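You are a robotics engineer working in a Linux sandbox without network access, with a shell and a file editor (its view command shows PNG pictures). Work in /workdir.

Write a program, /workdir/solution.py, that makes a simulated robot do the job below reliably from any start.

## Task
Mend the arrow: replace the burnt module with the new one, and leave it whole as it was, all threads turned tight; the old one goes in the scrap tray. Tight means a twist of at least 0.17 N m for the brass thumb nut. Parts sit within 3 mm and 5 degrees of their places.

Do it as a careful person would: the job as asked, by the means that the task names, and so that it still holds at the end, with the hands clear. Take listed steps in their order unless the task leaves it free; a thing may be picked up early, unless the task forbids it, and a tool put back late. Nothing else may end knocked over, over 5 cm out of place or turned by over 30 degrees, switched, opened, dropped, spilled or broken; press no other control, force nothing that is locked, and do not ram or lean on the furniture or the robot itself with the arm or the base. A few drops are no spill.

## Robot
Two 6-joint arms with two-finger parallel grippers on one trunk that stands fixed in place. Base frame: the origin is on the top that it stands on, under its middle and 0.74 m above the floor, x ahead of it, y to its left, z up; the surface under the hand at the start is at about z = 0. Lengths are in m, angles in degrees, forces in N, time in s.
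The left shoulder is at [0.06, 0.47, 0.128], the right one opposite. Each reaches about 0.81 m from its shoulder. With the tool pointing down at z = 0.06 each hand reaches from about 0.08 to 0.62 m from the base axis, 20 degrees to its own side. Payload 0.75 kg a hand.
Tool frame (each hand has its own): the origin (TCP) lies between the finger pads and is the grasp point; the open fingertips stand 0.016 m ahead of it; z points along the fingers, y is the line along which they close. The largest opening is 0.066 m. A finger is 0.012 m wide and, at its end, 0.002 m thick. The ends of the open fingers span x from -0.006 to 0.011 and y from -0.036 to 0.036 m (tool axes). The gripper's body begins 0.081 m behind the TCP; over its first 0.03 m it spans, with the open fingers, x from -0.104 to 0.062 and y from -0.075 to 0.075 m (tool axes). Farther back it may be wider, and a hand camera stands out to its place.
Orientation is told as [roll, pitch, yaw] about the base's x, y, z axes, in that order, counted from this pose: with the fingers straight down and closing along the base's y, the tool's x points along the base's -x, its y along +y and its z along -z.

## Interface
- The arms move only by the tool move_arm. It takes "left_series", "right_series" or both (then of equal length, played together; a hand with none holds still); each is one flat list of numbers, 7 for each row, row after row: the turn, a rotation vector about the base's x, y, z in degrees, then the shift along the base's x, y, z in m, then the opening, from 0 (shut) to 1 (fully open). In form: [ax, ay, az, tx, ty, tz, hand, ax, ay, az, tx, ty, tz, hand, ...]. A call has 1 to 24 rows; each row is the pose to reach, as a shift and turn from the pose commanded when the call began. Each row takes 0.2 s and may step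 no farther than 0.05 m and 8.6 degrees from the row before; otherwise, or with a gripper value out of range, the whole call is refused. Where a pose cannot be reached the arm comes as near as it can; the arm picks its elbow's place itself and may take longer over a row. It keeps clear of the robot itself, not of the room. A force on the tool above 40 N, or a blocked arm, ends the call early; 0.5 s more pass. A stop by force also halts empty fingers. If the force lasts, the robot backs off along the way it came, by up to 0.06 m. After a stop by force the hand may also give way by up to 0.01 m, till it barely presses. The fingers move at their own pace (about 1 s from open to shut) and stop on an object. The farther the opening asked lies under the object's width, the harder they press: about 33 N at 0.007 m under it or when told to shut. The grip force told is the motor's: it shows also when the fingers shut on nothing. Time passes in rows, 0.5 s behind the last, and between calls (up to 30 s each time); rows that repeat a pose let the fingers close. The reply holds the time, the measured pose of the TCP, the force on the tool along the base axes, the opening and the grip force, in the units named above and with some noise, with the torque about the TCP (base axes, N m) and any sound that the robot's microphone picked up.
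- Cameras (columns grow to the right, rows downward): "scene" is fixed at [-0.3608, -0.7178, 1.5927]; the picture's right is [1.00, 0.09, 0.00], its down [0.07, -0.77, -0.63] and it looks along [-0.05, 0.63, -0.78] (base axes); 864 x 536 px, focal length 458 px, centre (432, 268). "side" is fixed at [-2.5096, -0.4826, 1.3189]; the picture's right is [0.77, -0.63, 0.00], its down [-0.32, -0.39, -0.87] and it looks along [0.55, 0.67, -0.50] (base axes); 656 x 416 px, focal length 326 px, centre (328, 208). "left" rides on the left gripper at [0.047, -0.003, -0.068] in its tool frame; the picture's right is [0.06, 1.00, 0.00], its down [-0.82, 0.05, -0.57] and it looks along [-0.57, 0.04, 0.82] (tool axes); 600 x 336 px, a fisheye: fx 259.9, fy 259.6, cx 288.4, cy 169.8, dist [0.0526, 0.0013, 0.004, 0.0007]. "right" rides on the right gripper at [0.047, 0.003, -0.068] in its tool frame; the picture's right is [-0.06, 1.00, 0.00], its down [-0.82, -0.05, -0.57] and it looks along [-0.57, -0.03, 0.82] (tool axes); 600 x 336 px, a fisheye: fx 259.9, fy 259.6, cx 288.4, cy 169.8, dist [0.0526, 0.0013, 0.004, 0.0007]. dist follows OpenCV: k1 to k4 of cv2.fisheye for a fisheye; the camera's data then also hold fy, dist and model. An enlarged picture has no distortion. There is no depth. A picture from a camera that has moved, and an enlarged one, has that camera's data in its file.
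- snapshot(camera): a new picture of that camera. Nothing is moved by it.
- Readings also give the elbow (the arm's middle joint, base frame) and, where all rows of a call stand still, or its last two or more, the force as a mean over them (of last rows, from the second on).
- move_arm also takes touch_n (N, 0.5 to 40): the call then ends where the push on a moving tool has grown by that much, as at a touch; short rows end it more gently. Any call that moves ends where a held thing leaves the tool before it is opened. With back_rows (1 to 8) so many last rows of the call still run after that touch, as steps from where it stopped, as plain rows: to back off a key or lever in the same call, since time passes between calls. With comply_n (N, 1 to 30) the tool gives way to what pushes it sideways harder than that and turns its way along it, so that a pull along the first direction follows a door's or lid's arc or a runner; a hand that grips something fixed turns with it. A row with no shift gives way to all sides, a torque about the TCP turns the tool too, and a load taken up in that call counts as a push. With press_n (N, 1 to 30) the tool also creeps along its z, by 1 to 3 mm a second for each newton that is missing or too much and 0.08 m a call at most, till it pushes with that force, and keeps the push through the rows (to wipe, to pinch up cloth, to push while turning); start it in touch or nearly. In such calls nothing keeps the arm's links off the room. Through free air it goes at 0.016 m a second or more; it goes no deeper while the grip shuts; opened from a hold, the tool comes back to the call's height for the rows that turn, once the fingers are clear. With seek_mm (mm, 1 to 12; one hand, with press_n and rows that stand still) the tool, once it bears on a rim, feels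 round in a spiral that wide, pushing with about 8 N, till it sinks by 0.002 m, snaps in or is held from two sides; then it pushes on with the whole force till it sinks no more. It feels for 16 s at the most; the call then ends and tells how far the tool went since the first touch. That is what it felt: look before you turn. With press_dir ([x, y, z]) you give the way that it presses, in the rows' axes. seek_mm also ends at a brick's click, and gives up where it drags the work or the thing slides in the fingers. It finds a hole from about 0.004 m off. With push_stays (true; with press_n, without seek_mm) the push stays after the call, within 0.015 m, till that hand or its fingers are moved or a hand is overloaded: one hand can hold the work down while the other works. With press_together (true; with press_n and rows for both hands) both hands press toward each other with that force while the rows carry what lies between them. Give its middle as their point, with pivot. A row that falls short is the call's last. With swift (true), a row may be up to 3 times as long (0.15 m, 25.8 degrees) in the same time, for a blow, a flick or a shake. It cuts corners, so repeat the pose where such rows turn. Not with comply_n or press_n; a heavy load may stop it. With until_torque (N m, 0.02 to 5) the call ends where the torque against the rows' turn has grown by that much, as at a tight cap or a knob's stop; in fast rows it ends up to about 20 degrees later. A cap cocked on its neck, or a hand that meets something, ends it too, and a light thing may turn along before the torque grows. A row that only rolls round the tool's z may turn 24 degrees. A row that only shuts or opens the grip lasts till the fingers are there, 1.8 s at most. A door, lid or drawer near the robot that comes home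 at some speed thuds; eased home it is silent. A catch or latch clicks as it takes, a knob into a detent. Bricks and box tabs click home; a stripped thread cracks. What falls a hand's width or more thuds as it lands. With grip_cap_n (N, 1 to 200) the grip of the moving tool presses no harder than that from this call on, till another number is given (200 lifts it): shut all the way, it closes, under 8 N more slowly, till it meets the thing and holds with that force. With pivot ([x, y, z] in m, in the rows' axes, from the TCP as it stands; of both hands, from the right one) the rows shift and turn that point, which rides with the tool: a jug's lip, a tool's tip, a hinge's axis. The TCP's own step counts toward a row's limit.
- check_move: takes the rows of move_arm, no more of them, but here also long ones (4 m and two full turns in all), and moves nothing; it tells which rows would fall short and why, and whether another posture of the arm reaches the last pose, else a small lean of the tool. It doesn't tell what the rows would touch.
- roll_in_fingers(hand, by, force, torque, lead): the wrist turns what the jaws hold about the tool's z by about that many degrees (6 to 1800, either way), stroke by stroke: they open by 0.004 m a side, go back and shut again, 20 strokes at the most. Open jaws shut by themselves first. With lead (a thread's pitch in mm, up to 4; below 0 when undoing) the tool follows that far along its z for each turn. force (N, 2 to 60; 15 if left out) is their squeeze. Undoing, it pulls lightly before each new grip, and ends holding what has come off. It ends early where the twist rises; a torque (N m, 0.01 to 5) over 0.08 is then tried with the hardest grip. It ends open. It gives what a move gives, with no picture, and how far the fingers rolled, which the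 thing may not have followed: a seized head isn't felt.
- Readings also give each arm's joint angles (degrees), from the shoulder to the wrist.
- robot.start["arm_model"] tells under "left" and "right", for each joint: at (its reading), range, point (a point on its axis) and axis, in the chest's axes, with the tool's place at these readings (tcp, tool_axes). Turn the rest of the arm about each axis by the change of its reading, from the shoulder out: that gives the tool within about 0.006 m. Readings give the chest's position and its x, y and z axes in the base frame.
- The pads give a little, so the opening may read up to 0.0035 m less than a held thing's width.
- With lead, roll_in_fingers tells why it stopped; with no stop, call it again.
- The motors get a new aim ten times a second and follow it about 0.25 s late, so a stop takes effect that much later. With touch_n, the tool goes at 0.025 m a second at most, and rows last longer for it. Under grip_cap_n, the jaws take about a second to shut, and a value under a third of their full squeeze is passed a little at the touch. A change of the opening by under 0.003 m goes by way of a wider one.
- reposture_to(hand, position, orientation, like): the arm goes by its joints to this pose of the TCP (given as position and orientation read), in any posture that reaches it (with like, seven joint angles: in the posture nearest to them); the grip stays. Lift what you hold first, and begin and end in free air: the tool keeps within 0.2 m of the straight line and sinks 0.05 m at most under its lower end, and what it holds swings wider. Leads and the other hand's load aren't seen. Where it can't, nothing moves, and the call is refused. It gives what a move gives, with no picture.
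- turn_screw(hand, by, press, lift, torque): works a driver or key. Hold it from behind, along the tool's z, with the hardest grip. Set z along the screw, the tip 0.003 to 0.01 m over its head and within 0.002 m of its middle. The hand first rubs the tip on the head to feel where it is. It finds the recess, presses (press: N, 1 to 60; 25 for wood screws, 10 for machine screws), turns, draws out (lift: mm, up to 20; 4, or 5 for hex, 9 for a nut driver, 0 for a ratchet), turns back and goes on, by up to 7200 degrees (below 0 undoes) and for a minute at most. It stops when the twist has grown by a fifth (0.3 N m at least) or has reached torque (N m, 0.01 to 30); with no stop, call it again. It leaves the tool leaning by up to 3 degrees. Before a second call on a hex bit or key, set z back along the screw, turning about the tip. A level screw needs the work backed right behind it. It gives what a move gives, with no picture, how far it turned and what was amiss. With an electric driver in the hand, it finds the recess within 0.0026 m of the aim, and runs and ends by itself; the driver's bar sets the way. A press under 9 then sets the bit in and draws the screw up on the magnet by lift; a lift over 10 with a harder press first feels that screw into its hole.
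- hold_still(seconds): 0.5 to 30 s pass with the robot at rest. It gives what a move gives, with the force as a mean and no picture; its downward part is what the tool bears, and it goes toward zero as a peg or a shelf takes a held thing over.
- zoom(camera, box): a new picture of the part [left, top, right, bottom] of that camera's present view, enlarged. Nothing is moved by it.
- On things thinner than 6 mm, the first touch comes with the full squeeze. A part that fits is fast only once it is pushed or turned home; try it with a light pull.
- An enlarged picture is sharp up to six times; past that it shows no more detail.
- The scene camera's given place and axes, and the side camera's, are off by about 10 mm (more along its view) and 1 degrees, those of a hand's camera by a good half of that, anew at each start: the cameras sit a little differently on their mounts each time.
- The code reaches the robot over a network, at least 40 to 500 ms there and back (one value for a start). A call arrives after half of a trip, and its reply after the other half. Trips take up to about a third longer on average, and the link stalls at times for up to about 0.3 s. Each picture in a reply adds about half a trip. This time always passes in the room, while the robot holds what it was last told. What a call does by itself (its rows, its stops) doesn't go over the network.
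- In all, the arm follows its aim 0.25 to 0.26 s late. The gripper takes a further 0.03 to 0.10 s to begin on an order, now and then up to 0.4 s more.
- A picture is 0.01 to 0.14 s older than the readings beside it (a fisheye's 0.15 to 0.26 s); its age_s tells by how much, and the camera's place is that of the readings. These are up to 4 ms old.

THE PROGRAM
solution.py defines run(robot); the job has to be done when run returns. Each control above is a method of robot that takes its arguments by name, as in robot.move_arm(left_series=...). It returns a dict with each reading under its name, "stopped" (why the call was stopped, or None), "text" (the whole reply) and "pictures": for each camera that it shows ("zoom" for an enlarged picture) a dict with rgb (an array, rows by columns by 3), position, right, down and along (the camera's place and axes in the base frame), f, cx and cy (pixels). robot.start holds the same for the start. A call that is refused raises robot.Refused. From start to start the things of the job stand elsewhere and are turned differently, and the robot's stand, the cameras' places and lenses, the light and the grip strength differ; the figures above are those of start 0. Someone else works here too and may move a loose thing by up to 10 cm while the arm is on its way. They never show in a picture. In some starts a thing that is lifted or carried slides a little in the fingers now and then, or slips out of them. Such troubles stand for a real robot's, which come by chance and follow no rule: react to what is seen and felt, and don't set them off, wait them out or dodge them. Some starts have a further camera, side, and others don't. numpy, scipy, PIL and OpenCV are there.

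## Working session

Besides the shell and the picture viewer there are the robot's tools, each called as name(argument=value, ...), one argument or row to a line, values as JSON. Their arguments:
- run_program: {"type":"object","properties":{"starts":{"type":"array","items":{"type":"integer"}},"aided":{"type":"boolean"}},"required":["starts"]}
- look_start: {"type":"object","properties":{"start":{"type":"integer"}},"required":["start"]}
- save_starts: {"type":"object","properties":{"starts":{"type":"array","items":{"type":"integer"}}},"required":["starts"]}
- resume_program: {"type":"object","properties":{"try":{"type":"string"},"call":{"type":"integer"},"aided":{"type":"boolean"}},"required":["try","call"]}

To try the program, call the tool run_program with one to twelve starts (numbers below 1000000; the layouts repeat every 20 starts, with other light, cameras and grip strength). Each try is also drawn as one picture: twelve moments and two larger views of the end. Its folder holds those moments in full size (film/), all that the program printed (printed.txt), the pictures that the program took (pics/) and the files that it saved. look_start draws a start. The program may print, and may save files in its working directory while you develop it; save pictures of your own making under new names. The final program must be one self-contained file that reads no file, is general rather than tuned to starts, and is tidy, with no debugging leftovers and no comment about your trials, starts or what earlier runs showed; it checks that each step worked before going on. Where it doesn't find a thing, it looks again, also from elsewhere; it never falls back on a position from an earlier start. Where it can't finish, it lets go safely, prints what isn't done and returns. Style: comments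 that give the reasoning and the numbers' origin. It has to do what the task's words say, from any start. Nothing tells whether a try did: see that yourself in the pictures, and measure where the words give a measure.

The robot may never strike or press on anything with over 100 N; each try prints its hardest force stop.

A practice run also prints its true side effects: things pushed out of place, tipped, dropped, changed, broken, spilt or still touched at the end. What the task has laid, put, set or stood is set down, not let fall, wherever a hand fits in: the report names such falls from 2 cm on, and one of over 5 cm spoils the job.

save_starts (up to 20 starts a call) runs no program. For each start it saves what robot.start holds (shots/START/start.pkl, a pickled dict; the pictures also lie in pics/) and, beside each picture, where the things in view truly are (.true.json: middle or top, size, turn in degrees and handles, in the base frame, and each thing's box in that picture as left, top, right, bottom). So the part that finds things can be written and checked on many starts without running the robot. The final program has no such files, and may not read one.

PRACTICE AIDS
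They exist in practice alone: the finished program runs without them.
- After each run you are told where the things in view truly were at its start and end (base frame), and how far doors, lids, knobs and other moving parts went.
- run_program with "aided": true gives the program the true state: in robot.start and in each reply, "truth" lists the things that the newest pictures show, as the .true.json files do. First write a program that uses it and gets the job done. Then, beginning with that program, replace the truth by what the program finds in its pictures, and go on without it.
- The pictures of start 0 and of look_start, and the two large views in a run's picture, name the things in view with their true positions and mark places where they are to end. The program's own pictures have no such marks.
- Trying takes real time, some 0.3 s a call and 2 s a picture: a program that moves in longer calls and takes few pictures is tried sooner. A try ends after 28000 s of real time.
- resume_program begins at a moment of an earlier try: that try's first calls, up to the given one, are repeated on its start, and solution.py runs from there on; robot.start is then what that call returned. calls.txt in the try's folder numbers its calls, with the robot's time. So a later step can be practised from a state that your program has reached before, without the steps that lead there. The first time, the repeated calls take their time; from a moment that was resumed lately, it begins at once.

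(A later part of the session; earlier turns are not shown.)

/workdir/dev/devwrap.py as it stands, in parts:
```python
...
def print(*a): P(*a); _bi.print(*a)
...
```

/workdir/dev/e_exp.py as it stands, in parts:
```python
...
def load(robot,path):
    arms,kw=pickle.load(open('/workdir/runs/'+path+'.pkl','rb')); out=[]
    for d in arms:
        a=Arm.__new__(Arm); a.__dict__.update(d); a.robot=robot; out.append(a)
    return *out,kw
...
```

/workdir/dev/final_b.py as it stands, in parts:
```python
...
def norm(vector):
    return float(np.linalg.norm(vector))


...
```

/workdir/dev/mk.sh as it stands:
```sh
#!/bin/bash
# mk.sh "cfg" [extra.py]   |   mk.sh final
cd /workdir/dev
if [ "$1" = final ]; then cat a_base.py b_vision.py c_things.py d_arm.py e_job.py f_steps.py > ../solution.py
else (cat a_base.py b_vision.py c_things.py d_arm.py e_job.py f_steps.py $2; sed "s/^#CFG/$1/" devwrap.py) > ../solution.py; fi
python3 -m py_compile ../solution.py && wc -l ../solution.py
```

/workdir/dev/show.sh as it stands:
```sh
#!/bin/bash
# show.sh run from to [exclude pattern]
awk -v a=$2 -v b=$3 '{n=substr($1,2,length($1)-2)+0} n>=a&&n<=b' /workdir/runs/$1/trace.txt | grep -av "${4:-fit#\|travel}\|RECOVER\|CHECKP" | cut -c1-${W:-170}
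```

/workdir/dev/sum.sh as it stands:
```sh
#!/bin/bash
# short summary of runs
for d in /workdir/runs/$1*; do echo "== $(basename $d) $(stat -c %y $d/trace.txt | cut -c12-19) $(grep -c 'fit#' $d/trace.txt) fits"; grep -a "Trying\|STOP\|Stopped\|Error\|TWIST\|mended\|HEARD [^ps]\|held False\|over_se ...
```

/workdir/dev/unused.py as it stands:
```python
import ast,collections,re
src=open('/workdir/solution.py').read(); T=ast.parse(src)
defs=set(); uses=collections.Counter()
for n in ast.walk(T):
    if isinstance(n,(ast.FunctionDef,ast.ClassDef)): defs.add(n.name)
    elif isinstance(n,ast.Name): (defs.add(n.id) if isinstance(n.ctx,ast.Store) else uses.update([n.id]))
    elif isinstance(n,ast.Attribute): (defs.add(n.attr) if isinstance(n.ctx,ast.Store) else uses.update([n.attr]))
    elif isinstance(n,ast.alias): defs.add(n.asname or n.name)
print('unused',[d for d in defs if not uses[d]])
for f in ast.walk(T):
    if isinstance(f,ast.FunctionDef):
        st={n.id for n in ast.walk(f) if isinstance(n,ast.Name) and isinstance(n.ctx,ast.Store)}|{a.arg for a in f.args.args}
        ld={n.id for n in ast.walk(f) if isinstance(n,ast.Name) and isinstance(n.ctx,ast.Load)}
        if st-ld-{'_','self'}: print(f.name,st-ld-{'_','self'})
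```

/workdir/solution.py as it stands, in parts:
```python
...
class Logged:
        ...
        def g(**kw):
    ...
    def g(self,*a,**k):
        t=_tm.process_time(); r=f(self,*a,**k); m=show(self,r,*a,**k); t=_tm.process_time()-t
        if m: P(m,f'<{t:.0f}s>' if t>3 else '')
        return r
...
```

```bash
cd /workdir/dev && ./sum.sh 060; grep -a "SHIFT" /workdir/runs/060*/trace.txt | cut -c15-170
```

```text
== 060_start1025 06:45:45 149 fits
[55]0 [186]1 [210]2 
   [280] Trying again: the scrap tray was moved.
[289]3 [319]4 
   [333]   over_seat None 
   [343] Trying again: the hood and its seat do not show as they did.
[360]5 
   [498] TWIST 0.46 <5s>
[506]6 [507]7 
   [507] The arrow is mended.
== 060_start1101 06:42:44 139 fits
[53]0 [161]1 [181]2 
   [226] Trying again: the scrap tray was moved.
[235]3 [274]4 [304]5 
   [322]   over_seat None 
   [325] Trying again: the thumb nut and its seat do not show as they did.
   [442] TWIST 0.29 <5s>
[450]6 [451]7 
   [451] The arrow is mended.
== 060_start1103 06:45:59 140 fits
[52]0 [167]1 [187]2 
   [238] Trying again: the scrap tray was moved.
[247]3 [285]4 [319]5 
   [466] TWIST 0.34 <5s>
[474]6 [475]7 
   [475] The arrow is mended.
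== 060_start1106 06:47:12 178 fits
[51]0 [185]1 [211]2 
   [257] Trying again: the burnt module was moved.
   [295] Trying again: the scrap tray was moved.
[332]3 
   [375]   over_seat None <3s>
   [378] Trying again: the new module and its seat do not show as they did.
[400]4 [433]5 
   [570] TWIST 0.35 <11s>
[578]6 [579]7 
   [579] The arrow is mended.
== 060_start1108 06:46:10 157 fits
[54]0 [196]1 [216]2 
   [280] Trying again: the scrap tray was moved.
[290]3 [331]4 [378]5 
   [398]   over_seat None <3s>
   [401] Trying again: the thumb nut and its seat do not show as they did.
   [538] TWIST 0.36 <5s>
[546]6 [547]7 
   [547] The arrow is mended.
== 060_start1111 06:46:02 157 fits
[51]0 [175]1 [195]2 
   [253] Trying again: the scrap tray was moved.
[263]3 
   [303]   over_seat None 
   [306] Trying again: the new module and its seat do not show as they did.
[334]4 [371]5 
   [506] TWIST 0.35 <13s>
[514]6 [515]7 
   [515] The arrow is mended.
== 060_start1112 06:44:17 140 fits
[56]0 [189]1 [209]2 
   [251] Trying again: the scrap tray was moved.
[260]3 [294]4 [330]5 
   [492] TWIST 0.31 <5s>
[500]6 [501]7 
   [501] The arrow is mended.
== 060_start1114 06:45:19 159 fits
[52]0 [154]1 [173]2 
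   [240] Trying again: the scrap tray was moved.
[249]3 [280]4 [309]5 
   [326]   over_seat None 
   [329] Trying again: the thumb nut and its seat do not show as they did.
   [444] TWIST 0.37 <5s>
[452]6 [453]7 
   [453] The arrow is mended.
== 060_start1116 06:42:25 135 fits
[51]0 [185]1 [206]2 
   [237] Trying again: the scrap tray was moved.
[247]3 
   [265]   over_seat None 
   [268] Trying again: the new module and its seat do not show as they did.
[291]4 [319]5 
   [460] TWIST 0.32 <5s>
[468]6 [469]7 
   [469] The arrow is mended.
== 060_start1119 06:48:07 176 fits
[56]0 [230]1 [255]2 
   [315] Trying again: the scrap tray was moved.
[324]3 [354]4 
   [368]   over_seat None <3s>
   [371] Trying again: the hood and its seat do not show as they did.
[389]5 
   [554] TWIST 0.44 <9s>
[562]6 [563]7 
   [563] The arrow is mended.
060_start1025/trace.txt:[186] SHIFT sign (221.0,181.2,1.8,y-109.2,t0.4) -> (207.6,239.7,1.8,y-95.3,t0.4)
060_start1025/trace.txt:[210] SHIFT scrap tray (297.4,-119.2,1.1,y152.8,t0.2) -> (300.6,-182.1,1.1,y164.0,t0.2)
060_start1025/trace.txt:[319] SHIFT sign (221.1,180.6,2.4,y-109.2,t0.3) -> (291.7,173.9,2.4,y-97.3,t0.3)
060_start1101/trace.txt:[181] SHIFT scrap tray (348.5,-115.4,-0.2,y89.6,t0.1) -> (344.1,-58.4,-0.2,y77.0,t0.1)
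060_start1101/trace.txt:[181] SHIFT sign (239.0,135.3,1.6,y-128.1,t0.3) -> (250.8,164.4,1.6,y-123.1,t0.3)
060_start1101/trace.txt:[304] SHIFT sign (239.1,135.3,1.6,y-128.1,t0.3) -> (217.7,229.0,1.6,y-141.4,t0.3)
060_start1103/trace.txt:[187] SHIFT scrap tray (344.8,-116.8,-2.3,y90.4,t0.0) -> (260.5,-144.0,-2.3,y88.1,t0.0)
060_start1103/trace.txt:[187] SHIFT sign (320.2,131.4,1.4,y-134.1,t0.2) -> (357.8,104.5,1.4,y-127.5,t0.2)
060_start1103/trace.txt:[319] SHIFT sign (320.1,131.6,1.0,y-134.2,t0.3) -> (326.1,94.3,1.0,y-133.4,t0.3)
060_start1106/trace.txt:[51] SHIFT sign (350.5,123.2,0.0,y-82.0,t0.0) -> (358.3,83.4,0.0,y-76.0,t0.0)
060_start1106/trace.txt:[211] SHIFT scrap tray (388.2,-116.4,-1.5,y90.2,t0.1) -> (381.2,-155.2,-1.5,y78.9,t0.1)
060_start1106/trace.txt:[332] SHIFT sign (349.8,119.9,0.2,y-81.6,t0.3) -> (386.0,183.6,0.2,y-94.1,t0.3)
060_start1108/trace.txt:[216] SHIFT scrap tray (308.3,-151.1,-1.2,y102.2,t0.1) -> (371.0,-189.5,-1.2,y90.2,t0.1)
060_start1108/trace.txt:[378] SHIFT sign (213.8,62.3,0.5,y-38.1,t0.2) -> (206.3,97.0,0.5,y-48.7,t0.2)
060_start1111/trace.txt:[51] SHIFT sign (309.0,119.7,-0.0,y-88.5,t0.0) -> (316.3,201.2,-0.0,y-81.3,t0.0)
060_start1111/trace.txt:[195] SHIFT scrap tray (215.4,-166.4,-1.1,y69.0,t0.1) -> (245.6,-127.7,-1.1,y72.9,t0.1)
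060_start1111/trace.txt:[263] SHIFT sign (309.1,117.4,1.9,y-87.6,t0.2) -> (337.2,71.5,1.9,y-83.1,t0.2)
060_start1112/trace.txt:[56] SHIFT sign (184.4,80.4,-0.0,y-54.9,t0.0) -> (199.9,146.9,-0.0,y-51.1,t0.0)
060_start1112/trace.txt:[209] SHIFT scrap tray (384.9,-71.2,0.9,y89.2,t0.3) -> (379.9,-32.9,0.9,y88.7,t0.3)
060_start1112/trace.txt:[260] SHIFT sign (182.3,78.3,1.2,y-54.4,t0.4) -> (216.2,62.6,1.2,y-47.8,t0.4)
060_start1114/trace.txt:[173] SHIFT scrap tray (298.7,-119.6,-1.0,y118.7,t0.2) -> (323.6,-153.9,-1.0,y126.0,t0.2)
060_start1114/trace.txt:[173] SHIFT sign (329.0,152.5,0.0,y-85.3,t0.3) -> (329.2,82.6,0.0,y-85.6,t0.3)
060_start1114/trace.txt:[309] SHIFT sign (328.9,153.4,0.3,y-85.1,t0.1) -> (327.1,196.2,0.3,y-96.4,t0.1)
060_start1116/trace.txt:[51] SHIFT sign (230.0,155.9,0.0,y-62.8,t0.0) -> (228.9,220.0,0.0,y-61.6,t0.0)
060_start1116/trace.txt:[206] SHIFT scrap tray (280.8,-154.9,-1.5,y82.5,t0.1) -> (250.2,-156.7,-1.5,y72.0,t0.1)
060_start1116/trace.txt:[247] SHIFT sign (230.3,157.4,0.2,y-62.6,t0.2) -> (214.2,250.3,0.2,y-51.5,t0.2)
060_start1119/trace.txt:[230] SHIFT sign (183.9,68.7,0.0,y-107.9,t0.1) -> (205.2,141.2,0.0,y-103.3,t0.1)
060_start1119/trace.txt:[255] SHIFT scrap tray (388.5,-71.1,1.7,y89.4,t0.3) -> (372.2,-160.5,1.7,y88.1,t0.3)
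060_start1119/trace.txt:[354] SHIFT sign (183.9,67.9,0.6,y-107.6,t0.3) -> (211.8,156.8,0.6,y-112.8,t0.3)
```

```bash
cd /workdir/dev; cat > t95.py <<'E'
import pickle,glob,os,numpy as np,sys
for d in sorted(glob.glob('/workdir/runs/058*')+glob.glob('/workdir/runs/060*')):
    L=pickle.load(open(d+'/log.pkl','rb')); g={'left':1,'right':1}; op={'left':.066,'right':.066}; out=[]; hs=[]
    for i,(n,kw,r) in enumerate(L):
        for s in g:
            if n=='move_arm' and kw.get(s+'_series'):
                rows=np.array(kw[s+'_series']).reshape(-1,7)
                if g[s]==0 and rows[0,6]>0 and op[s]>.01:
                    far=np.linalg.norm(rows[:,3:6],axis=1).max(); hs.append(r[s+'_position'][2])
                    if far>.004: out.append((i,s,round(far,3)))
                g[s]=rows[-1,6]
            if s+'_opening' in r: op[s]=r[s+'_opening']
    print(os.path.basename(d),'openings',len(hs),'highest TCP %.3f'%max(hs),'while moving',out)
E
python3 t95.py; W=200 ./show.sh 060_start1106 240 332 "fit#\|settle" | head -70
```

```text
058_start900 openings 22 highest TCP 0.068 while moving []
058_start902 openings 24 highest TCP 0.066 while moving []
058_start903 openings 23 highest TCP 0.067 while moving []
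058_start905 openings 22 highest TCP 0.069 while moving []
058_start906 openings 22 highest TCP 0.073 while moving []
058_start909 openings 24 highest TCP 0.068 while moving []
058_start911 openings 23 highest TCP 0.069 while moving []
058_start912 openings 22 highest TCP 0.066 while moving []
058_start913 openings 23 highest TCP 0.069 while moving []
058_start916 openings 22 highest TCP 0.070 while moving []
058_start917 openings 23 highest TCP 0.069 while moving []
058_start918 openings 24 highest TCP 0.067 while moving []
060_start1025 openings 23 highest TCP 0.069 while moving []
060_start1101 openings 22 highest TCP 0.068 while moving []
060_start1103 openings 22 highest TCP 0.066 while moving []
060_start1106 openings 26 highest TCP 0.069 while moving []
060_start1108 openings 24 highest TCP 0.064 while moving []
060_start1111 openings 23 highest TCP 0.068 while moving []
060_start1112 openings 23 highest TCP 0.065 while moving []
060_start1114 openings 24 highest TCP 0.071 while moving []
060_start1116 openings 23 highest TCP 0.070 while moving []
060_start1119 openings 30 highest TCP 0.067 while moving []
[243] travel right (260.0,-446.6,220.0,y0.0,t0.0) miss [ 2.58  1.39  3.74  0.19 -1.42 -0.14] q [  6. -31. 120.   3.  87.   4.] sag [-0.54  0.16  0.31  0.15 -1.22 -0.16] 
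[244] travel left (300.7,-58.7,57.2,y-127.4,t20.4) miss [-2.82  2.09 -4.21  0.62  0.29  0.27] q [ 58.  45.  56.  23.  70. -70.] sag [-0.07 -0.42 -0.21  0.23 -1.15 -0.42] 
[245]   held True [ -7.26  -0.14 -27.24] tilt 20.2 
[247]   set_down 5.6 -> (302.6,-59.4,28.2,y-127.4,t20.7) F [ 1.3 -3.9  9. ] load (301.1,-61.8,0.2,y-36.9,t0.5) 
[252] travel left (285.9,-27.7,103.4,y-128.8,t20.0) miss [-0.98 -2.42  4.78 -0.12  0.34 -0.5 ] q [ 64.  27.  77.   4.  54. -60.] sag [-0.1  -1.17  1.03 -0.25 -1.88  0.5 ] 
[253] FOUND burnt module (302.4,-62.5,1.2,y-36.6,t0.1) back 0.458 
[253] plan burnt module 18 places -> right (-0.0,-0.0,26.0,y90.0,t0.0) 
[255] travel left (260.0,446.4,220.0,y0.0,t0.0) miss [-1.44  4.08  2.08  0.15 -1.52  0.2 ] q [  5. -31. 120.   3.  88.   9.] sag [ 0.71  0.22  0.5   0.06 -1.24  1.11] 
[256] travel right (302.4,-62.5,56.2,y53.4,t0.1) miss [ 0.7  -4.9  -7.55 -0.66  0.47  0.25] q [58. 28. 85.  3. 66.  3.] sag [ 0.11 -0.08  0.34 -0.09 -0.91  0.27] 
[257] Trying again: the burnt module was moved.
[259] travel right (260.0,-446.6,220.0,y0.0,t0.0) miss [ 0.16 -0.45 10.06  0.01 -1.92 -0.31] q [  6. -32. 119.   3.  88.   4.] sag [ 0.04  0.2   1.16  0.02 -1.92  0.09] 
[260] travel left (286.8,-28.3,103.4,y1.5,t20.0) miss [-13.38   0.81 -12.22   1.57   0.99  -0.39] q [66. 28. 79.  3. 53. 69.] sag [-0.54 -0.23 -0.32  0.15 -1.51  0.09] 
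[263] travel left (382.6,17.4,110.0,y150.9,t0.0) miss [ 6.06  0.06 -3.61 -0.12  0.04  0.6 ] q [  53.   47.   40.    3.   91. -152.] sag [ 0.01 -1.39  1.13  0.05 -1.73  0.03] 
[265] travel left (226.5,97.2,110.0,y150.9,t0.0) miss [-3.28  0.89  5.49 -0.41 -0.42 -0.64] q [  65.   12.   97.    3.   69. -141.] sag [-0.47 -0.33  0.74  0.28 -1.84  0.12] 
[267] travel left (208.5,-56.9,110.0,y-89.7,t0.0) miss [ 2.88 -0.07 -7.68  0.31  0.44  0.01] q [ 73.  44.  47.   3.  88. -13.] sag [-0.06 -1.08  0.64 -0.05 -1.41  0.52] 
[268] FOUND burnt module (208.9,-56.3,0.2,y144.4,t0.0) back 0.458 <17s>
[268] plan burnt module 18 places -> right (0.0,0.0,26.0,y-90.0,t0.0) 
[270] travel left (260.0,446.4,220.0,y0.0,t0.0) miss [-0.33  0.25  7.75 -0.03 -1.47  0.15] q [  6. -31. 119.   3.  89.  10.] sag [-0.14 -0.04  0.92  0.09 -1.77  0.29] 
[271] travel right (208.9,-56.3,55.2,y54.4,t0.0) miss [ -4.4   -3.44 -12.02  -0.93   0.31   0.69] q [70. 22. 95.  3. 61. 13.] sag [-0.06 -0.27  0.32 -0.04 -0.89  0.38] 
[283] GRIP burnt module right 0.0227 (209.9,-57.4,25.7,y55.2,t0.4) 
[285]   held True [  0.58  -0.11 -25.3 ] tilt 0.3 
[286] travel right (380.8,-155.5,74.3,y35.2,t0.3) miss [ 0.35  0.36  1.3   0.26 -0.1  -0.15] q [43. 22. 90.  4. 66.  6.] sag [ 0.03 -0.32  0.08 -0.01 -1.34  0.36] 
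[288] travel right (381.2,-155.2,110.0,y35.1,t0.0) miss [ 0.96  0.37 -2.15 -0.11  0.07 -0.05] q [43. 20. 86.  3. 72.  7.] sag [ 0.07 -0.69  0.23  0.02 -1.25  0.34] 
[290] travel right (381.2,-155.2,200.0,y90.0,t0.0) miss [ 1.02  1.84  2.79  0.24  0.06 -0.23] q [ 43.  18.  71.   4.  89. -48.] sag [ 0.09 -1.05  1.31 -0.2  -1.84  0.13] 
[292] travel right (379.8,-127.5,110.0,y89.8,t0.0) miss [-0.88 -0.75  0.86  0.35 -0.37  0.26] q [ 46.  23.  81.   3.  73. -46.] sag [ 0.06 -0.44  0.5  -0.16 -1.13  0.35] 
[294] travel right (378.5,-126.0,110.0,y-180.0,t0.0) miss [-1.66 -0.75 -3.1  -0.89  0.42 -0.36] q [  46.   24.   80.    3.   74. -135.] sag [-0.15 -0.9   0.62  0.13 -1.74 -0.28] 
[295] FOUND scrap tray (388.2,-115.6,-1.3,y90.0,t0.1) back 0.458 <8s>
[295] Trying again: the scrap tray was moved.
[297] travel right (180.5,0.0,55.3,y179.7,t0.3) miss [-0.45  1.75  1.92  0.31  0.14  0.61] q [  75.   30.   80.    3.   68. -107.] sag [-0.17 -0.9   1.01  0.   -1.87  0.39] 
[298]   held True [  0.62  -0.11 -25.38] tilt 0.3 
[300]   set_down 6.7 -> (180.7,-0.9,26.1,y179.8,t0.1) F [1.2 4.5 9.7] load (180.0,-0.7,0.7,y-90.4,t0.5) 
[306] travel right (260.0,-446.6,220.0,y0.0,t0.0) miss [-1.17 -0.46  5.76  0.12 -1.91 -0.16] q [  6. -32. 120.   3.  87.   4.] sag [-0.18  0.34  0.72 -0.09 -1.6   0.41] 
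[307] travel left (180.7,-0.8,110.0,y0.6,t0.0) miss [ -4.47   0.93 -13.25   1.09   0.37  -0.52] q [75. 29. 74.  3. 76. 79.] sag [-0.33 -0.69  0.09 -0.02 -1.01  0.15] 
[308] FOUND burnt module (180.3,0.8,-0.7,y-90.5,t0.1) back 0.458 
[308] plan burnt module 18 places -> right (0.0,0.0,26.0,y-90.0,t0.0) 
[309] travel left (260.0,446.4,220.0,y0.0,t0.0) miss [-1.58  3.26  7.28 -0.19 -0.82  0.17] q [  5. -31. 119.   3.  89.   9.] sag [ 0.65  0.23  0.37 -0.12 -1.88  0.96] 
[311] travel right (180.3,0.7,54.3,y179.5,t0.1) miss [  0.25  -1.82 -10.66  -1.35   0.47  -0.12] q [  74.   31.   80.    3.   67. -107.] sag [-0.01 -0.87  1.17 -0.18 -1.87  0.4 ] 
[320] GRIP burnt module right 0.0227 (180.2,-1.1,25.4,y179.8,t0.7) 
[322]   held True [ -0.04   0.07 -24.52] tilt 0.5 
[324] travel right (388.1,-115.7,73.5,y179.7,t0.5) miss [ 0.85 -0.09  0.72  0.31  0.06 -0.05] q [  46.   28.   80.    4.   69. -136.] sag [ 0.34 -0.9   0.7  -0.2  -1.93  0.61] 
[326]   held True [  0.21   0.05 -24.55] tilt 0.8 
[328]   set_down 8.5 -> (387.6,-113.6,28.0,y179.9,t1.4) F [ 0.9 -0.2  8. ] load (387.9,-113.3,3.4,y-90.2,t0.7) 
[332] ===== fit_module
[332] SHIFT sign (349.8,119.9,0.2,y-81.6,t0.3) -> (386.0,183.6,0.2,y-94.1,t0.3)
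```

```bash
cd /workdir/dev && ./mk.sh final && awk 'length>120' ../solution.py; python3 unused.py; grep -n "open(\|pickle\|truth\|SHIFT\|CHAOS" ../solution.py; cp ../solution.py final_c.py; diff final_b.py final_c.py
```

```text
2022 ../solution.py
unused ['_', 'run']
faced {'view'}
1120c1120
<         """Take a hand to a pose by a way that keeps it clear of everything."""
---
>         """Take a hand to a pose by a way that keeps it clear of everything. Only an empty hand changes its opening."""
1121a1122
>         opening = None if load else opening
1166c1167
<                 self.travel(arm, pose, None if arm.load else FULL_OPENING)
---
>                 self.travel(arm, pose, FULL_OPENING)
1173,1174c1174,1176
<         """A picture of a point from whichever of the arms is nearer, or None if none gets there."""
<         for arm in sorted(arms, key=lambda arm: norm(point - arm.shoulder) - 0.12 * (arm is self.left)):
---
>         """A picture of a point from whichever of the arms is nearer, or None if none gets there.
>         A hand with a load goes first, or it would have to carry that out of the other's way."""
>         for arm in sorted(arms, key=lambda arm: (not arm.load, norm(point - arm.shoulder) - 0.12 * (arm is self.left))):
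1899a1902
>             self.withdraw(arm.other)
```

run_program(
  starts=[2002,2003,2005,2006,2009,2011,2012,2013,2016,2018,2020,2028],
)

```text
start 2002: the program ran to its end; ended at 921 s after 456 calls; force stops 0; side effects: none; picture: runs/061_start2002/film.png
truly, at the start (base frame, m): arrow sign board middle [0.275, 0.147, 0.024], turned -102.0 degrees; grey hood middle [0.259, 0.074, 0.026], turned -102.0 degrees; new module middle [0.257, -0.024, 0.01], turned -171.0 degrees; brass thumb nut middle [0.235, 0.079, 0.047], turned -102.0 degrees; scrap tray top [0.345, -0.115, 0.004], turned -90.0 degrees; scrap tray middle [0.345, -0.115, 0.012], turned -90.0 degrees; arrow sign leaflet middle [0.538, 0.051, 0.133], turned -96.0 degrees; blue neon vee middle [0.294, -0.315, 0.008], turned -86.0 degrees; orange neon curl middle [0.391, -0.34, 0.008], turned -98.0 degrees; long blue neon stroke middle [0.195, -0.315, 0.008], turned -93.0 degrees; yellow neon reel middle [0.545, 0.405, 0.018], turned -138.0 degrees
truly, at the end (base frame, m): arrow sign board middle [0.27, 0.148, 0.024], turned -105.0 degrees; grey hood middle [0.25, 0.075, 0.026], turned -105.0 degrees; new module middle [0.265, 0.072, 0.022], turned -105.0 degrees; brass thumb nut middle [0.227, 0.082, 0.047], turned 172.0 degrees; burnt module middle [0.349, -0.116, 0.014], turned 55.0 degrees; scrap tray top [0.345, -0.115, 0.004], turned -90.0 degrees; marked clear plate middle [0.27, -0.53, 0.005], turned -90.0 degrees; blue neon vee middle [0.294, -0.315, 0.008], turned -86.0 degrees; long blue neon stroke middle [0.195, -0.315, 0.008], turned -93.0 degrees; orange neon curl middle [0.391, -0.34, 0.008], turned -98.0 degrees; cocktail sign leaflet middle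 [0.569, -0.53, 0.133], turned -90.0 degrees; orange neon arc middle [0.225, 0.714, 0.008], turned 180.0 degrees; yellow neon reel middle [0.545, 0.405, 0.018], turned -138.0 degrees; scrap tray middle [0.345, -0.115, 0.012], turned -90.0 degrees; white neon leg middle [0.273, 0.83, 0.008], turned -93.0 degrees; orange neon reel middle [0.575, 0.69, 0.018], turned -138.0 degrees
The arrow is mended.

start 2003: the program ran to its end; ended at 853 s after 433 calls; force stops 0; side effects: none; picture: runs/061_start2003/film.png
truly, at the start (base frame, m): arrow sign board middle [0.318, 0.133, 0.024], turned -135.0 degrees; grey hood middle [0.266, 0.079, 0.026], turned -135.0 degrees; new module middle [0.174, -0.166, 0.01], turned -113.0 degrees; brass thumb nut middle [0.248, 0.097, 0.047], turned -135.0 degrees; scrap tray top [0.345, -0.115, 0.004], turned -90.0 degrees; scrap tray middle [0.345, -0.115, 0.012], turned -90.0 degrees; arrow sign leaflet middle [0.567, 0.019, 0.133], turned -91.0 degrees; blue neon vee middle [0.295, -0.315, 0.008], turned -86.0 degrees; yellow neon reel middle [0.545, 0.405, 0.018], turned -138.0 degrees; orange neon curl middle [0.392, -0.34, 0.008], turned -98.0 degrees; long blue neon stroke middle [0.195, -0.315, 0.008], turned -93.0 degrees
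truly, at the end (base frame, m): arrow sign board middle [0.312, 0.137, 0.024], turned -139.0 degrees; grey hood middle [0.256, 0.088, 0.026], turned -139.0 degrees; brass thumb nut middle [0.24, 0.107, 0.047], turned -158.0 degrees; burnt module middle [0.342, -0.116, 0.014], turned 64.0 degrees; scrap tray top [0.345, -0.115, 0.004], turned -90.0 degrees; marked clear plate middle [0.27, -0.53, 0.005], turned -90.0 degrees; blue neon vee middle [0.295, -0.315, 0.008], turned -86.0 degrees; long blue neon stroke middle [0.195, -0.315, 0.008], turned -93.0 degrees; orange neon curl middle [0.392, -0.34, 0.008], turned -98.0 degrees; cocktail sign leaflet middle [0.569, -0.53, 0.133], turned -90.0 degrees; orange neon arc middle [0.225, 0.714, 0.008], turned -180.0 degrees; yellow neon reel middle [0.545, 0.405, 0.018], turned -138.0 degrees; scrap tray middle [0.345, -0.115, 0.012], turned -90.0 degrees; white neon leg middle [0.273, 0.83, 0.008], turned -93.0 degrees; orange neon reel middle [0.575, 0.69, 0.018], turned -138.0 degrees
The arrow is mended.

start 2005: the program ran to its end; ended at 943 s after 491 calls; force stops 0; side effects: none; picture: runs/061_start2005/film.png
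truly, at the start (base frame, m): arrow sign board middle [0.232, 0.179, 0.024], turned -107.0 degrees; grey hood middle [0.21, 0.107, 0.026], turned -107.0 degrees; new module middle [0.264, 0.004, 0.01], turned -93.0 degrees; brass thumb nut middle [0.186, 0.114, 0.047], turned -107.0 degrees; scrap tray top [0.301, -0.12, 0.004], turned 154.0 degrees; scrap tray middle [0.301, -0.12, 0.012], turned 154.0 degrees; arrow sign leaflet middle [0.558, 0.015, 0.133], turned -92.0 degrees; yellow neon reel middle [0.545, 0.405, 0.018], turned -138.0 degrees; blue neon vee middle [0.294, -0.315, 0.008], turned -86.0 degrees; long blue neon stroke middle [0.195, -0.315, 0.008], turned -93.0 degrees; orange neon curl middle [0.391, -0.34, 0.008], turned -98.0 degrees
truly, at the end (base frame, m): arrow sign board middle [0.227, 0.178, 0.024], turned -108.0 degrees; grey hood middle [0.204, 0.108, 0.026], turned -108.0 degrees; new module middle [0.218, 0.102, 0.022], turned -108.0 degrees; brass thumb nut middle [0.18, 0.115, 0.047], turned 131.0 degrees; burnt module middle [0.301, -0.12, 0.014], turned 154.0 degrees; scrap tray top [0.301, -0.12, 0.004], turned 154.0 degrees; marked clear plate middle [0.27, -0.53, 0.005], turned -90.0 degrees; blue neon vee middle [0.294, -0.315, 0.008], turned -86.0 degrees; long blue neon stroke middle [0.195, -0.315, 0.008], turned -93.0 degrees; orange neon curl middle [0.391, -0.34, 0.008], turned -98.0 degrees; orange neon arc middle [0.225, 0.714, 0.008], turned 180.0 degrees; cocktail sign leaflet middle [0.569, -0.53, 0.133], turned -90.0 degrees; yellow neon reel middle [0.545, 0.405, 0.018], turned -138.0 degrees; scrap tray middle [0.301, -0.12, 0.012], turned 154.0 degrees; white neon leg middle [0.273, 0.83, 0.008], turned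 -93.0 degrees; orange neon reel middle [0.575, 0.69, 0.018], turned -138.0 degrees
The arrow is mended.

start 2006: the program ran to its end; ended at 931 s after 500 calls; force stops 0; side effects: none; picture: runs/061_start2006/film.png
truly, at the start (base frame, m): arrow sign board middle [0.358, 0.122, 0.024], turned -82.0 degrees; grey hood middle [0.369, 0.048, 0.026], turned -82.0 degrees; new module middle [0.284, -0.114, 0.01], turned 69.0 degrees; brass thumb nut middle [0.344, 0.045, 0.047], turned -82.0 degrees; scrap tray top [0.395, -0.115, 0.004], turned -90.0 degrees; scrap tray middle [0.395, -0.115, 0.012], turned -90.0 degrees; blue neon vee middle [0.344, -0.315, 0.008], turned -86.0 degrees; long blue neon stroke middle [0.245, -0.315, 0.008], turned -93.0 degrees; orange neon curl middle [0.441, -0.34, 0.008], turned -98.0 degrees; arrow sign leaflet middle [0.59, 0.039, 0.133], turned -93.0 degrees; marked clear plate middle [0.32, -0.53, 0.005], turned -90.0 degrees; yellow neon reel middle [0.595, 0.405, 0.018], turned -138.0 degrees
truly, at the end (base frame, m): arrow sign board middle [0.351, 0.123, 0.024], turned -86.0 degrees; grey hood middle [0.356, 0.048, 0.026], turned -86.0 degrees; new module middle [0.371, 0.05, 0.022], turned -86.0 degrees; brass thumb nut middle [0.331, 0.047, 0.047], turned 143.0 degrees; burnt module middle [0.398, -0.114, 0.014], turned 64.0 degrees; scrap tray top [0.395, -0.115, 0.004], turned -90.0 degrees; marked clear plate middle [0.32, -0.53, 0.005], turned -90.0 degrees; long blue neon stroke middle [0.245, -0.315, 0.008], turned -93.0 degrees; blue neon vee middle [0.344, -0.315, 0.008], turned -86.0 degrees; orange neon curl middle [0.441, -0.34, 0.008], turned -98.0 degrees; orange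 neon arc middle [0.275, 0.714, 0.008], turned 180.0 degrees; gel glue bottle middle [0.435, -0.725, 0.061], turned -90.0 degrees; cocktail sign leaflet middle [0.619, -0.53, 0.133], turned -90.0 degrees; yellow neon reel middle [0.595, 0.405, 0.018], turned -138.0 degrees; scrap tray middle [0.395, -0.115, 0.012], turned -90.0 degrees; white neon leg middle [0.323, 0.83, 0.008], turned -93.0 degrees
The arrow is mended.

start 2009: the program ran to its end; ended at 1107 s after 524 calls; force stops 0; side effects: none; picture: runs/061_start2009/film.png
truly, at the start (base frame, m): arrow sign board middle [0.188, 0.09, 0.024], turned -84.0 degrees; grey hood middle [0.196, 0.015, 0.026], turned -84.0 degrees; new module middle [0.286, -0.115, 0.01], turned -53.0 degrees; brass thumb nut middle [0.171, 0.012, 0.047], turned -84.0 degrees; scrap tray top [0.395, -0.065, 0.004], turned -90.0 degrees; scrap tray middle [0.395, -0.065, 0.012], turned -90.0 degrees; arrow sign leaflet middle [0.557, 0.114, 0.133], turned -88.0 degrees; blue neon vee middle [0.345, -0.265, 0.008], turned -86.0 degrees; long blue neon stroke middle [0.245, -0.265, 0.008], turned -93.0 degrees; orange neon curl middle [0.442, -0.29, 0.008], turned -98.0 degrees; yellow neon reel middle [0.595, 0.455, 0.018], turned -138.0 degrees; marked clear plate middle [0.32, -0.48, 0.005], turned -90.0 degrees
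truly, at the end (base frame, m): arrow sign board middle [0.185, 0.094, 0.024], turned -86.0 degrees; grey hood middle [0.191, 0.02, 0.026], turned -86.0 degrees; new module middle [0.206, 0.021, 0.022], turned -86.0 degrees; brass thumb nut middle [0.166, 0.018, 0.047], turned -169.0 degrees; burnt module middle [0.396, -0.065, 0.014], turned 95.0 degrees; scrap tray top [0.395, -0.064, 0.004], turned -90.0 degrees; marked clear plate middle [0.32, -0.48, 0.005], turned -90.0 degrees; long blue neon stroke middle [0.245, -0.265, 0.008], turned -93.0 degrees; blue neon vee middle [0.345, -0.265, 0.008], turned -86.0 degrees; gel glue bottle middle [0.435, -0.675, 0.061], turned -90.0 degrees; orange neon curl middle [0.442, -0.29, 0.008], turned -98.0 degrees; orange neon arc middle [0.275, 0.765, 0.008], turned -180.0 degrees; cocktail sign leaflet middle [0.619, -0.48, 0.133], turned -90.0 degrees; yellow neon reel middle [0.595, 0.455, 0.018], turned -138.0 degrees
The arrow is mended.

start 2011: the program ran to its end; ended at 1034 s after 488 calls; force stops 0; side effects: none; picture: runs/061_start2011/film.png
truly, at the start (base frame, m): arrow sign board middle [0.313, 0.122, 0.024], turned -88.0 degrees; grey hood middle [0.315, 0.047, 0.026], turned -88.0 degrees; new module middle [0.39, -0.087, 0.01], turned -34.0 degrees; brass thumb nut middle [0.29, 0.046, 0.047], turned -88.0 degrees; scrap tray top [0.221, -0.164, 0.004], turned 69.0 degrees; scrap tray middle [0.221, -0.164, 0.012], turned 69.0 degrees; blue neon vee middle [0.295, -0.315, 0.008], turned -86.0 degrees; arrow sign leaflet middle [0.547, 0.015, 0.133], turned -87.0 degrees; orange neon curl middle [0.392, -0.34, 0.008], turned -98.0 degrees; long blue neon stroke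 middle [0.195, -0.315, 0.008], turned -93.0 degrees; yellow neon reel middle [0.545, 0.405, 0.018], turned -138.0 degrees; marked clear plate middle [0.27, -0.53, 0.005], turned -90.0 degrees
truly, at the end (base frame, m): arrow sign board middle [0.304, 0.124, 0.024], turned -91.0 degrees; grey hood middle [0.304, 0.049, 0.026], turned -91.0 degrees; new module middle [0.318, 0.049, 0.022], turned -91.0 degrees; brass thumb nut middle [0.278, 0.049, 0.047], turned -146.0 degrees; burnt module middle [0.223, -0.165, 0.014], turned 32.0 degrees; scrap tray top [0.221, -0.164, 0.004], turned 69.0 degrees; marked clear plate middle [0.27, -0.53, 0.005], turned -90.0 degrees; blue neon vee middle [0.295, -0.315, 0.008], turned -86.0 degrees; long blue neon stroke middle [0.195, -0.315, 0.008], turned -93.0 degrees; orange neon curl middle [0.392, -0.34, 0.008], turned -98.0 degrees; cocktail sign leaflet middle [0.569, -0.53, 0.133], turned -90.0 degrees; gel glue bottle middle [0.385, -0.725, 0.061], turned -90.0 degrees; orange neon arc middle [0.225, 0.714, 0.008], turned -180.0 degrees; yellow neon reel middle [0.545, 0.405, 0.018], turned -138.0 degrees; scrap tray middle [0.221, -0.164, 0.012], turned 69.0 degrees; white neon leg middle [0.273, 0.83, 0.008], turned -93.0 degrees
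The arrow is mended.

start 2012: the program ran to its end; ended at 848 s after 465 calls; force stops 0; side effects: none; picture: runs/061_start2012/film.png
truly, at the start (base frame, m): arrow sign board middle [0.192, 0.084, 0.024], turned -54.0 degrees; grey hood middle [0.236, 0.023, 0.026], turned -54.0 degrees; new module middle [0.297, -0.16, 0.01], turned -135.0 degrees; brass thumb nut middle [0.216, 0.008, 0.047], turned -54.0 degrees; scrap tray top [0.395, -0.065, 0.004], turned -90.0 degrees; arrow sign leaflet middle [0.573, 0.088, 0.133], turned -87.0 degrees; scrap tray middle [0.395, -0.065, 0.012], turned -90.0 degrees; long blue neon stroke middle [0.245, -0.265, 0.008], turned -93.0 degrees; blue neon vee middle [0.345, -0.265, 0.008], turned -86.0 degrees; orange neon curl middle [0.442, -0.29, 0.008], turned -98.0 degrees
truly, at the end (base frame, m): arrow sign board middle [0.19, 0.081, 0.024], turned -56.0 degrees; grey hood middle [0.232, 0.019, 0.026], turned -56.0 degrees; new module middle [0.244, 0.027, 0.022], turned -56.0 degrees; brass thumb nut middle [0.211, 0.005, 0.047], turned -147.0 degrees; burnt module middle [0.396, -0.068, 0.014], turned -95.0 degrees; scrap tray top [0.395, -0.065, 0.004], turned -90.0 degrees; marked clear plate middle [0.32, -0.48, 0.005], turned -90.0 degrees; long blue neon stroke middle [0.245, -0.265, 0.008], turned -93.0 degrees; blue neon vee middle [0.345, -0.265, 0.008], turned -86.0 degrees; gel glue bottle middle [0.435, -0.675, 0.061], turned -90.0 degrees; orange neon curl middle [0.442, -0.29, 0.008], turned -98.0 degrees; cocktail sign leaflet middle [0.619, -0.48, 0.133], turned -90.0 degrees; orange neon arc middle [0.275, 0.765, 0.008], turned -180.0 degrees; yellow neon reel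 middle [0.595, 0.455, 0.018], turned -138.0 degrees
The arrow is mended.

start 2013: the program ran to its end; ended at 891 s after 493 calls; force stops 0; side effects: none; picture: runs/061_start2013/film.png
truly, at the start (base frame, m): arrow sign board middle [0.178, 0.097, 0.024], turned -83.0 degrees; grey hood middle [0.187, 0.022, 0.026], turned -83.0 degrees; new module middle [0.212, -0.09, 0.01], turned -100.0 degrees; scrap tray top [0.369, -0.019, 0.004], turned -95.0 degrees; scrap tray middle [0.369, -0.019, 0.012], turned -95.0 degrees; arrow sign leaflet middle [0.543, 0.035, 0.133], turned -93.0 degrees; blue neon vee middle [0.295, -0.315, 0.008], turned -86.0 degrees; orange neon curl middle [0.392, -0.34, 0.008], turned -98.0 degrees; long blue neon stroke middle [0.195, -0.315, 0.008], turned -93.0 degrees; yellow neon reel middle [0.545, 0.405, 0.018], turned -138.0 degrees
truly, at the end (base frame, m): arrow sign board middle [0.174, 0.105, 0.024], turned -86.0 degrees; grey hood middle [0.179, 0.031, 0.026], turned -86.0 degrees; new module middle [0.194, 0.031, 0.022], turned -86.0 degrees; brass thumb nut middle [0.154, 0.029, 0.047], turned -150.0 degrees; burnt module middle [0.37, -0.02, 0.014], turned 77.0 degrees; scrap tray top [0.369, -0.019, 0.004], turned -95.0 degrees; marked clear plate middle [0.27, -0.53, 0.005], turned -90.0 degrees; blue neon vee middle [0.295, -0.315, 0.008], turned -86.0 degrees; long blue neon stroke middle [0.195, -0.315, 0.008], turned -93.0 degrees; orange neon curl middle [0.392, -0.34, 0.008], turned -98.0 degrees; gel glue bottle middle [0.385, -0.725, 0.061], turned -90.0 degrees; orange neon arc middle [0.225, 0.714, 0.008], turned -180.0 degrees; cocktail sign leaflet middle [0.569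, -0.53, 0.133], turned -90.0 degrees; yellow neon reel middle [0.545, 0.405, 0.018], turned -138.0 degrees; white neon leg middle [0.273, 0.83, 0.008], turned -93.0 degrees
The arrow is mended.

start 2016: the program ran to its end; ended at 933 s after 461 calls; force stops 0; side effects: none; picture: runs/061_start2016/film.png
truly, at the start (base frame, m): arrow sign board middle [0.227, 0.157, 0.024], turned -63.0 degrees; grey hood middle [0.261, 0.09, 0.026], turned -63.0 degrees; new module middle [0.163, -0.119, 0.01], turned 80.0 degrees; brass thumb nut middle [0.239, 0.079, 0.047], turned -63.0 degrees; scrap tray top [0.276, -0.152, 0.004], turned 82.0 degrees; scrap tray middle [0.276, -0.152, 0.012], turned 82.0 degrees; arrow sign leaflet middle [0.571, -0.008, 0.133], turned -90.0 degrees; yellow neon reel middle [0.545, 0.405, 0.018], turned -138.0 degrees; blue neon vee middle [0.295, -0.315, 0.008], turned -86.0 degrees; orange neon curl middle [0.392, -0.34, 0.008], turned -98.0 degrees; long blue neon stroke middle [0.195, -0.315, 0.008], turned -93.0 degrees
truly, at the end (base frame, m): arrow sign board middle [0.22, 0.155, 0.024], turned -67.0 degrees; grey hood middle [0.25, 0.086, 0.026], turned -66.0 degrees; brass thumb nut middle [0.227, 0.076, 0.047], turned 156.0 degrees; burnt module middle [0.278, -0.158, 0.014], turned 36.0 degrees; scrap tray top [0.276, -0.152, 0.004], turned 82.0 degrees; marked clear plate middle [0.27, -0.53, 0.005], turned -90.0 degrees; blue neon vee middle [0.295, -0.315, 0.008], turned -86.0 degrees; long blue neon stroke middle [0.195, -0.315, 0.008], turned -93.0 degrees; orange neon curl middle [0.392, -0.34, 0.008], turned -98.0 degrees; gel glue bottle middle [0.385, -0.725, 0.061], turned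 -90.0 degrees; orange neon arc middle [0.225, 0.714, 0.008], turned -180.0 degrees; cocktail sign leaflet middle [0.569, -0.53, 0.133], turned -90.0 degrees; yellow neon reel middle [0.545, 0.405, 0.018], turned -138.0 degrees; scrap tray middle [0.276, -0.152, 0.012], turned 82.0 degrees
The arrow is mended.

start 2018: the program ran to its end; ended at 973 s after 510 calls; force stops 0; side effects: none; picture: runs/061_start2018/film.png
truly, at the start (base frame, m): arrow sign board middle [0.131, 0.207, 0.024], turned -89.0 degrees; grey hood middle [0.133, 0.132, 0.026], turned -89.0 degrees; new module middle [0.309, 0.011, 0.01], turned -135.0 degrees; brass thumb nut middle [0.108, 0.132, 0.047], turned -89.0 degrees; scrap tray top [0.347, 0.204, 0.004], turned 118.0 degrees; scrap tray middle [0.347, 0.204, 0.012], turned 118.0 degrees; blue neon vee middle [0.294, -0.215, 0.008], turned -86.0 degrees; arrow sign leaflet middle [0.556, 0.103, 0.133], turned -94.0 degrees; long blue neon stroke middle [0.195, -0.215, 0.008], turned -93.0 degrees; yellow neon reel middle [0.545, 0.505, 0.018], turned -138.0 degrees; orange neon curl middle [0.391, -0.24, 0.008], turned -98.0 degrees; orange neon arc middle [0.225, 0.814, 0.008], turned 180.0 degrees
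truly, at the end (base frame, m): arrow sign board middle [0.129, 0.227, 0.024], turned -93.0 degrees; grey hood middle [0.125, 0.153, 0.026], turned -93.0 degrees; new module middle [0.14, 0.151, 0.022], turned -93.0 degrees; brass thumb nut middle [0.1, 0.154, 0.047], turned 146.0 degrees; burnt module middle [0.35, 0.199, 0.014], turned -90.0 degrees; scrap tray top [0.347, 0.204, 0.004], turned 118.0 degrees; marked clear plate middle [0.27, -0.43, 0.005], turned -90.0 degrees; blue neon vee middle [0.294, -0.215, 0.008], turned -86.0 degrees; long blue neon stroke middle [0.195, -0.215, 0.008], turned -93.0 degrees; orange neon curl middle [0.391, -0.24, 0.008], turned -98.0 degrees; cocktail sign leaflet middle [0.569, -0.43, 0.133], turned -90.0 degrees; scrap tray middle [0.347, 0.204, 0.012], turned 118.0 degrees; yellow neon reel middle [0.545, 0.505, 0.018], turned -138.0 degrees; orange neon arc middle [0.225, 0.814, 0.008], turned 180.0 degrees
Trying again: the thumb nut stands on the stud's end.
The arrow is mended.

start 2020: the program ran to its end; ended at 902 s after 449 calls; force stops 0; side effects: none; picture: runs/061_start2020/film.png
truly, at the start (base frame, m): arrow sign board middle [0.179, 0.191, 0.024], turned -132.0 degrees; grey hood middle [0.129, 0.135, 0.026], turned -132.0 degrees; new module middle [0.17, -0.061, 0.01], turned 155.0 degrees; brass thumb nut middle [0.11, 0.152, 0.047], turned -132.0 degrees; scrap tray top [0.339, -0.049, 0.004], turned 135.0 degrees; cocktail sign leaflet middle [0.569, -0.53, 0.133], turned -90.0 degrees; orange neon curl middle [0.391, -0.34, 0.008], turned -98.0 degrees; marked clear plate middle [0.27, -0.53, 0.005], turned -90.0 degrees; blue neon vee middle [0.294, -0.315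, 0.008], turned -86.0 degrees; gel glue bottle middle [0.385, -0.725, 0.061], turned -90.0 degrees; yellow neon reel middle [0.545, 0.405, 0.018], turned -138.0 degrees; orange neon arc middle [0.225, 0.714, 0.008], turned 180.0 degrees
truly, at the end (base frame, m): arrow sign board middle [0.181, 0.194, 0.024], turned -134.0 degrees; grey hood middle [0.13, 0.14, 0.026], turned -134.0 degrees; brass thumb nut middle [0.111, 0.158, 0.047], turned 20.0 degrees; burnt module middle [0.34, -0.052, 0.014], turned 167.0 degrees; scrap tray top [0.339, -0.049, 0.004], turned 135.0 degrees; marked clear plate middle [0.27, -0.53, 0.005], turned -90.0 degrees; blue neon vee middle [0.294, -0.315, 0.008], turned -86.0 degrees; long blue neon stroke middle [0.195, -0.315, 0.008], turned -93.0 degrees; orange neon curl middle [0.391, -0.34, 0.008], turned -98.0 degrees; orange neon arc middle [0.225, 0.714, 0.008], turned 180.0 degrees; cocktail sign leaflet middle [0.569, -0.53, 0.133], turned -90.0 degrees; yellow neon reel middle [0.545, 0.405, 0.018], turned -138.0 degrees; white neon leg middle [0.273, 0.83, 0.008], turned -93.0 degrees; orange neon reel middle [0.575, 0.69, 0.018], turned -138.0 degrees
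The arrow is mended.

start 2028: the program ran to its end; ended at 907 s after 433 calls; force stops 0; side effects: none; picture: runs/061_start2028/film.png
truly, at the start (base frame, m): arrow sign board middle [0.216, 0.065, 0.024], turned -38.0 degrees; grey hood middle [0.274, 0.019, 0.026], turned -38.0 degrees; new module middle [0.411, 0.089, 0.01], turned 62.0 degrees; brass thumb nut middle [0.259, -0.001, 0.047], turned -38.0 degrees; scrap tray top [0.308, -0.151, 0.004], turned -79.0 degrees; scrap tray middle [0.308, -0.151, 0.012], turned -79.0 degrees; arrow sign leaflet middle [0.579, 0.008, 0.133], turned -83.0 degrees; blue neon vee middle [0.345, -0.315, 0.008], turned -86.0 degrees; long blue neon stroke middle [0.245, -0.315, 0.008], turned -93.0 degrees; orange neon curl middle [0.442, -0.34, 0.008], turned -98.0 degrees; yellow neon reel middle [0.595, 0.405, 0.018], turned -138.0 degrees
truly, at the end (base frame, m): arrow sign board middle [0.212, 0.068, 0.024], turned -39.0 degrees; grey hood middle [0.27, 0.021, 0.026], turned -39.0 degrees; new module middle [0.28, 0.033, 0.022], turned -38.0 degrees; brass thumb nut middle [0.255, 0.001, 0.047], turned 132.0 degrees; burnt module middle [0.311, -0.154, 0.014], turned 3.0 degrees; scrap tray top [0.308, -0.151, 0.004], turned -79.0 degrees; marked clear plate middle [0.32, -0.53, 0.005], turned -90.0 degrees; long blue neon stroke middle [0.245, -0.315, 0.008], turned -93.0 degrees; blue neon vee middle [0.345, -0.315, 0.008], turned -86.0 degrees; orange neon curl middle [0.442, -0.34, 0.008], turned -98.0 degrees; orange neon arc middle [0.275, 0.715, 0.008], turned -180.0 degrees; gel glue bottle middle [0.435, -0.725, 0.061], turned -90.0 degrees; scrap tray middle [0.308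, -0.151, 0.012], turned -79.0 degrees; yellow neon reel middle [0.595, 0.405, 0.018], turned -138.0 degrees; cocktail sign leaflet middle [0.619, -0.53, 0.133], turned -90.0 degrees; white neon leg middle [0.323, 0.83, 0.008], turned -93.0 degrees
The arrow is mended.
```

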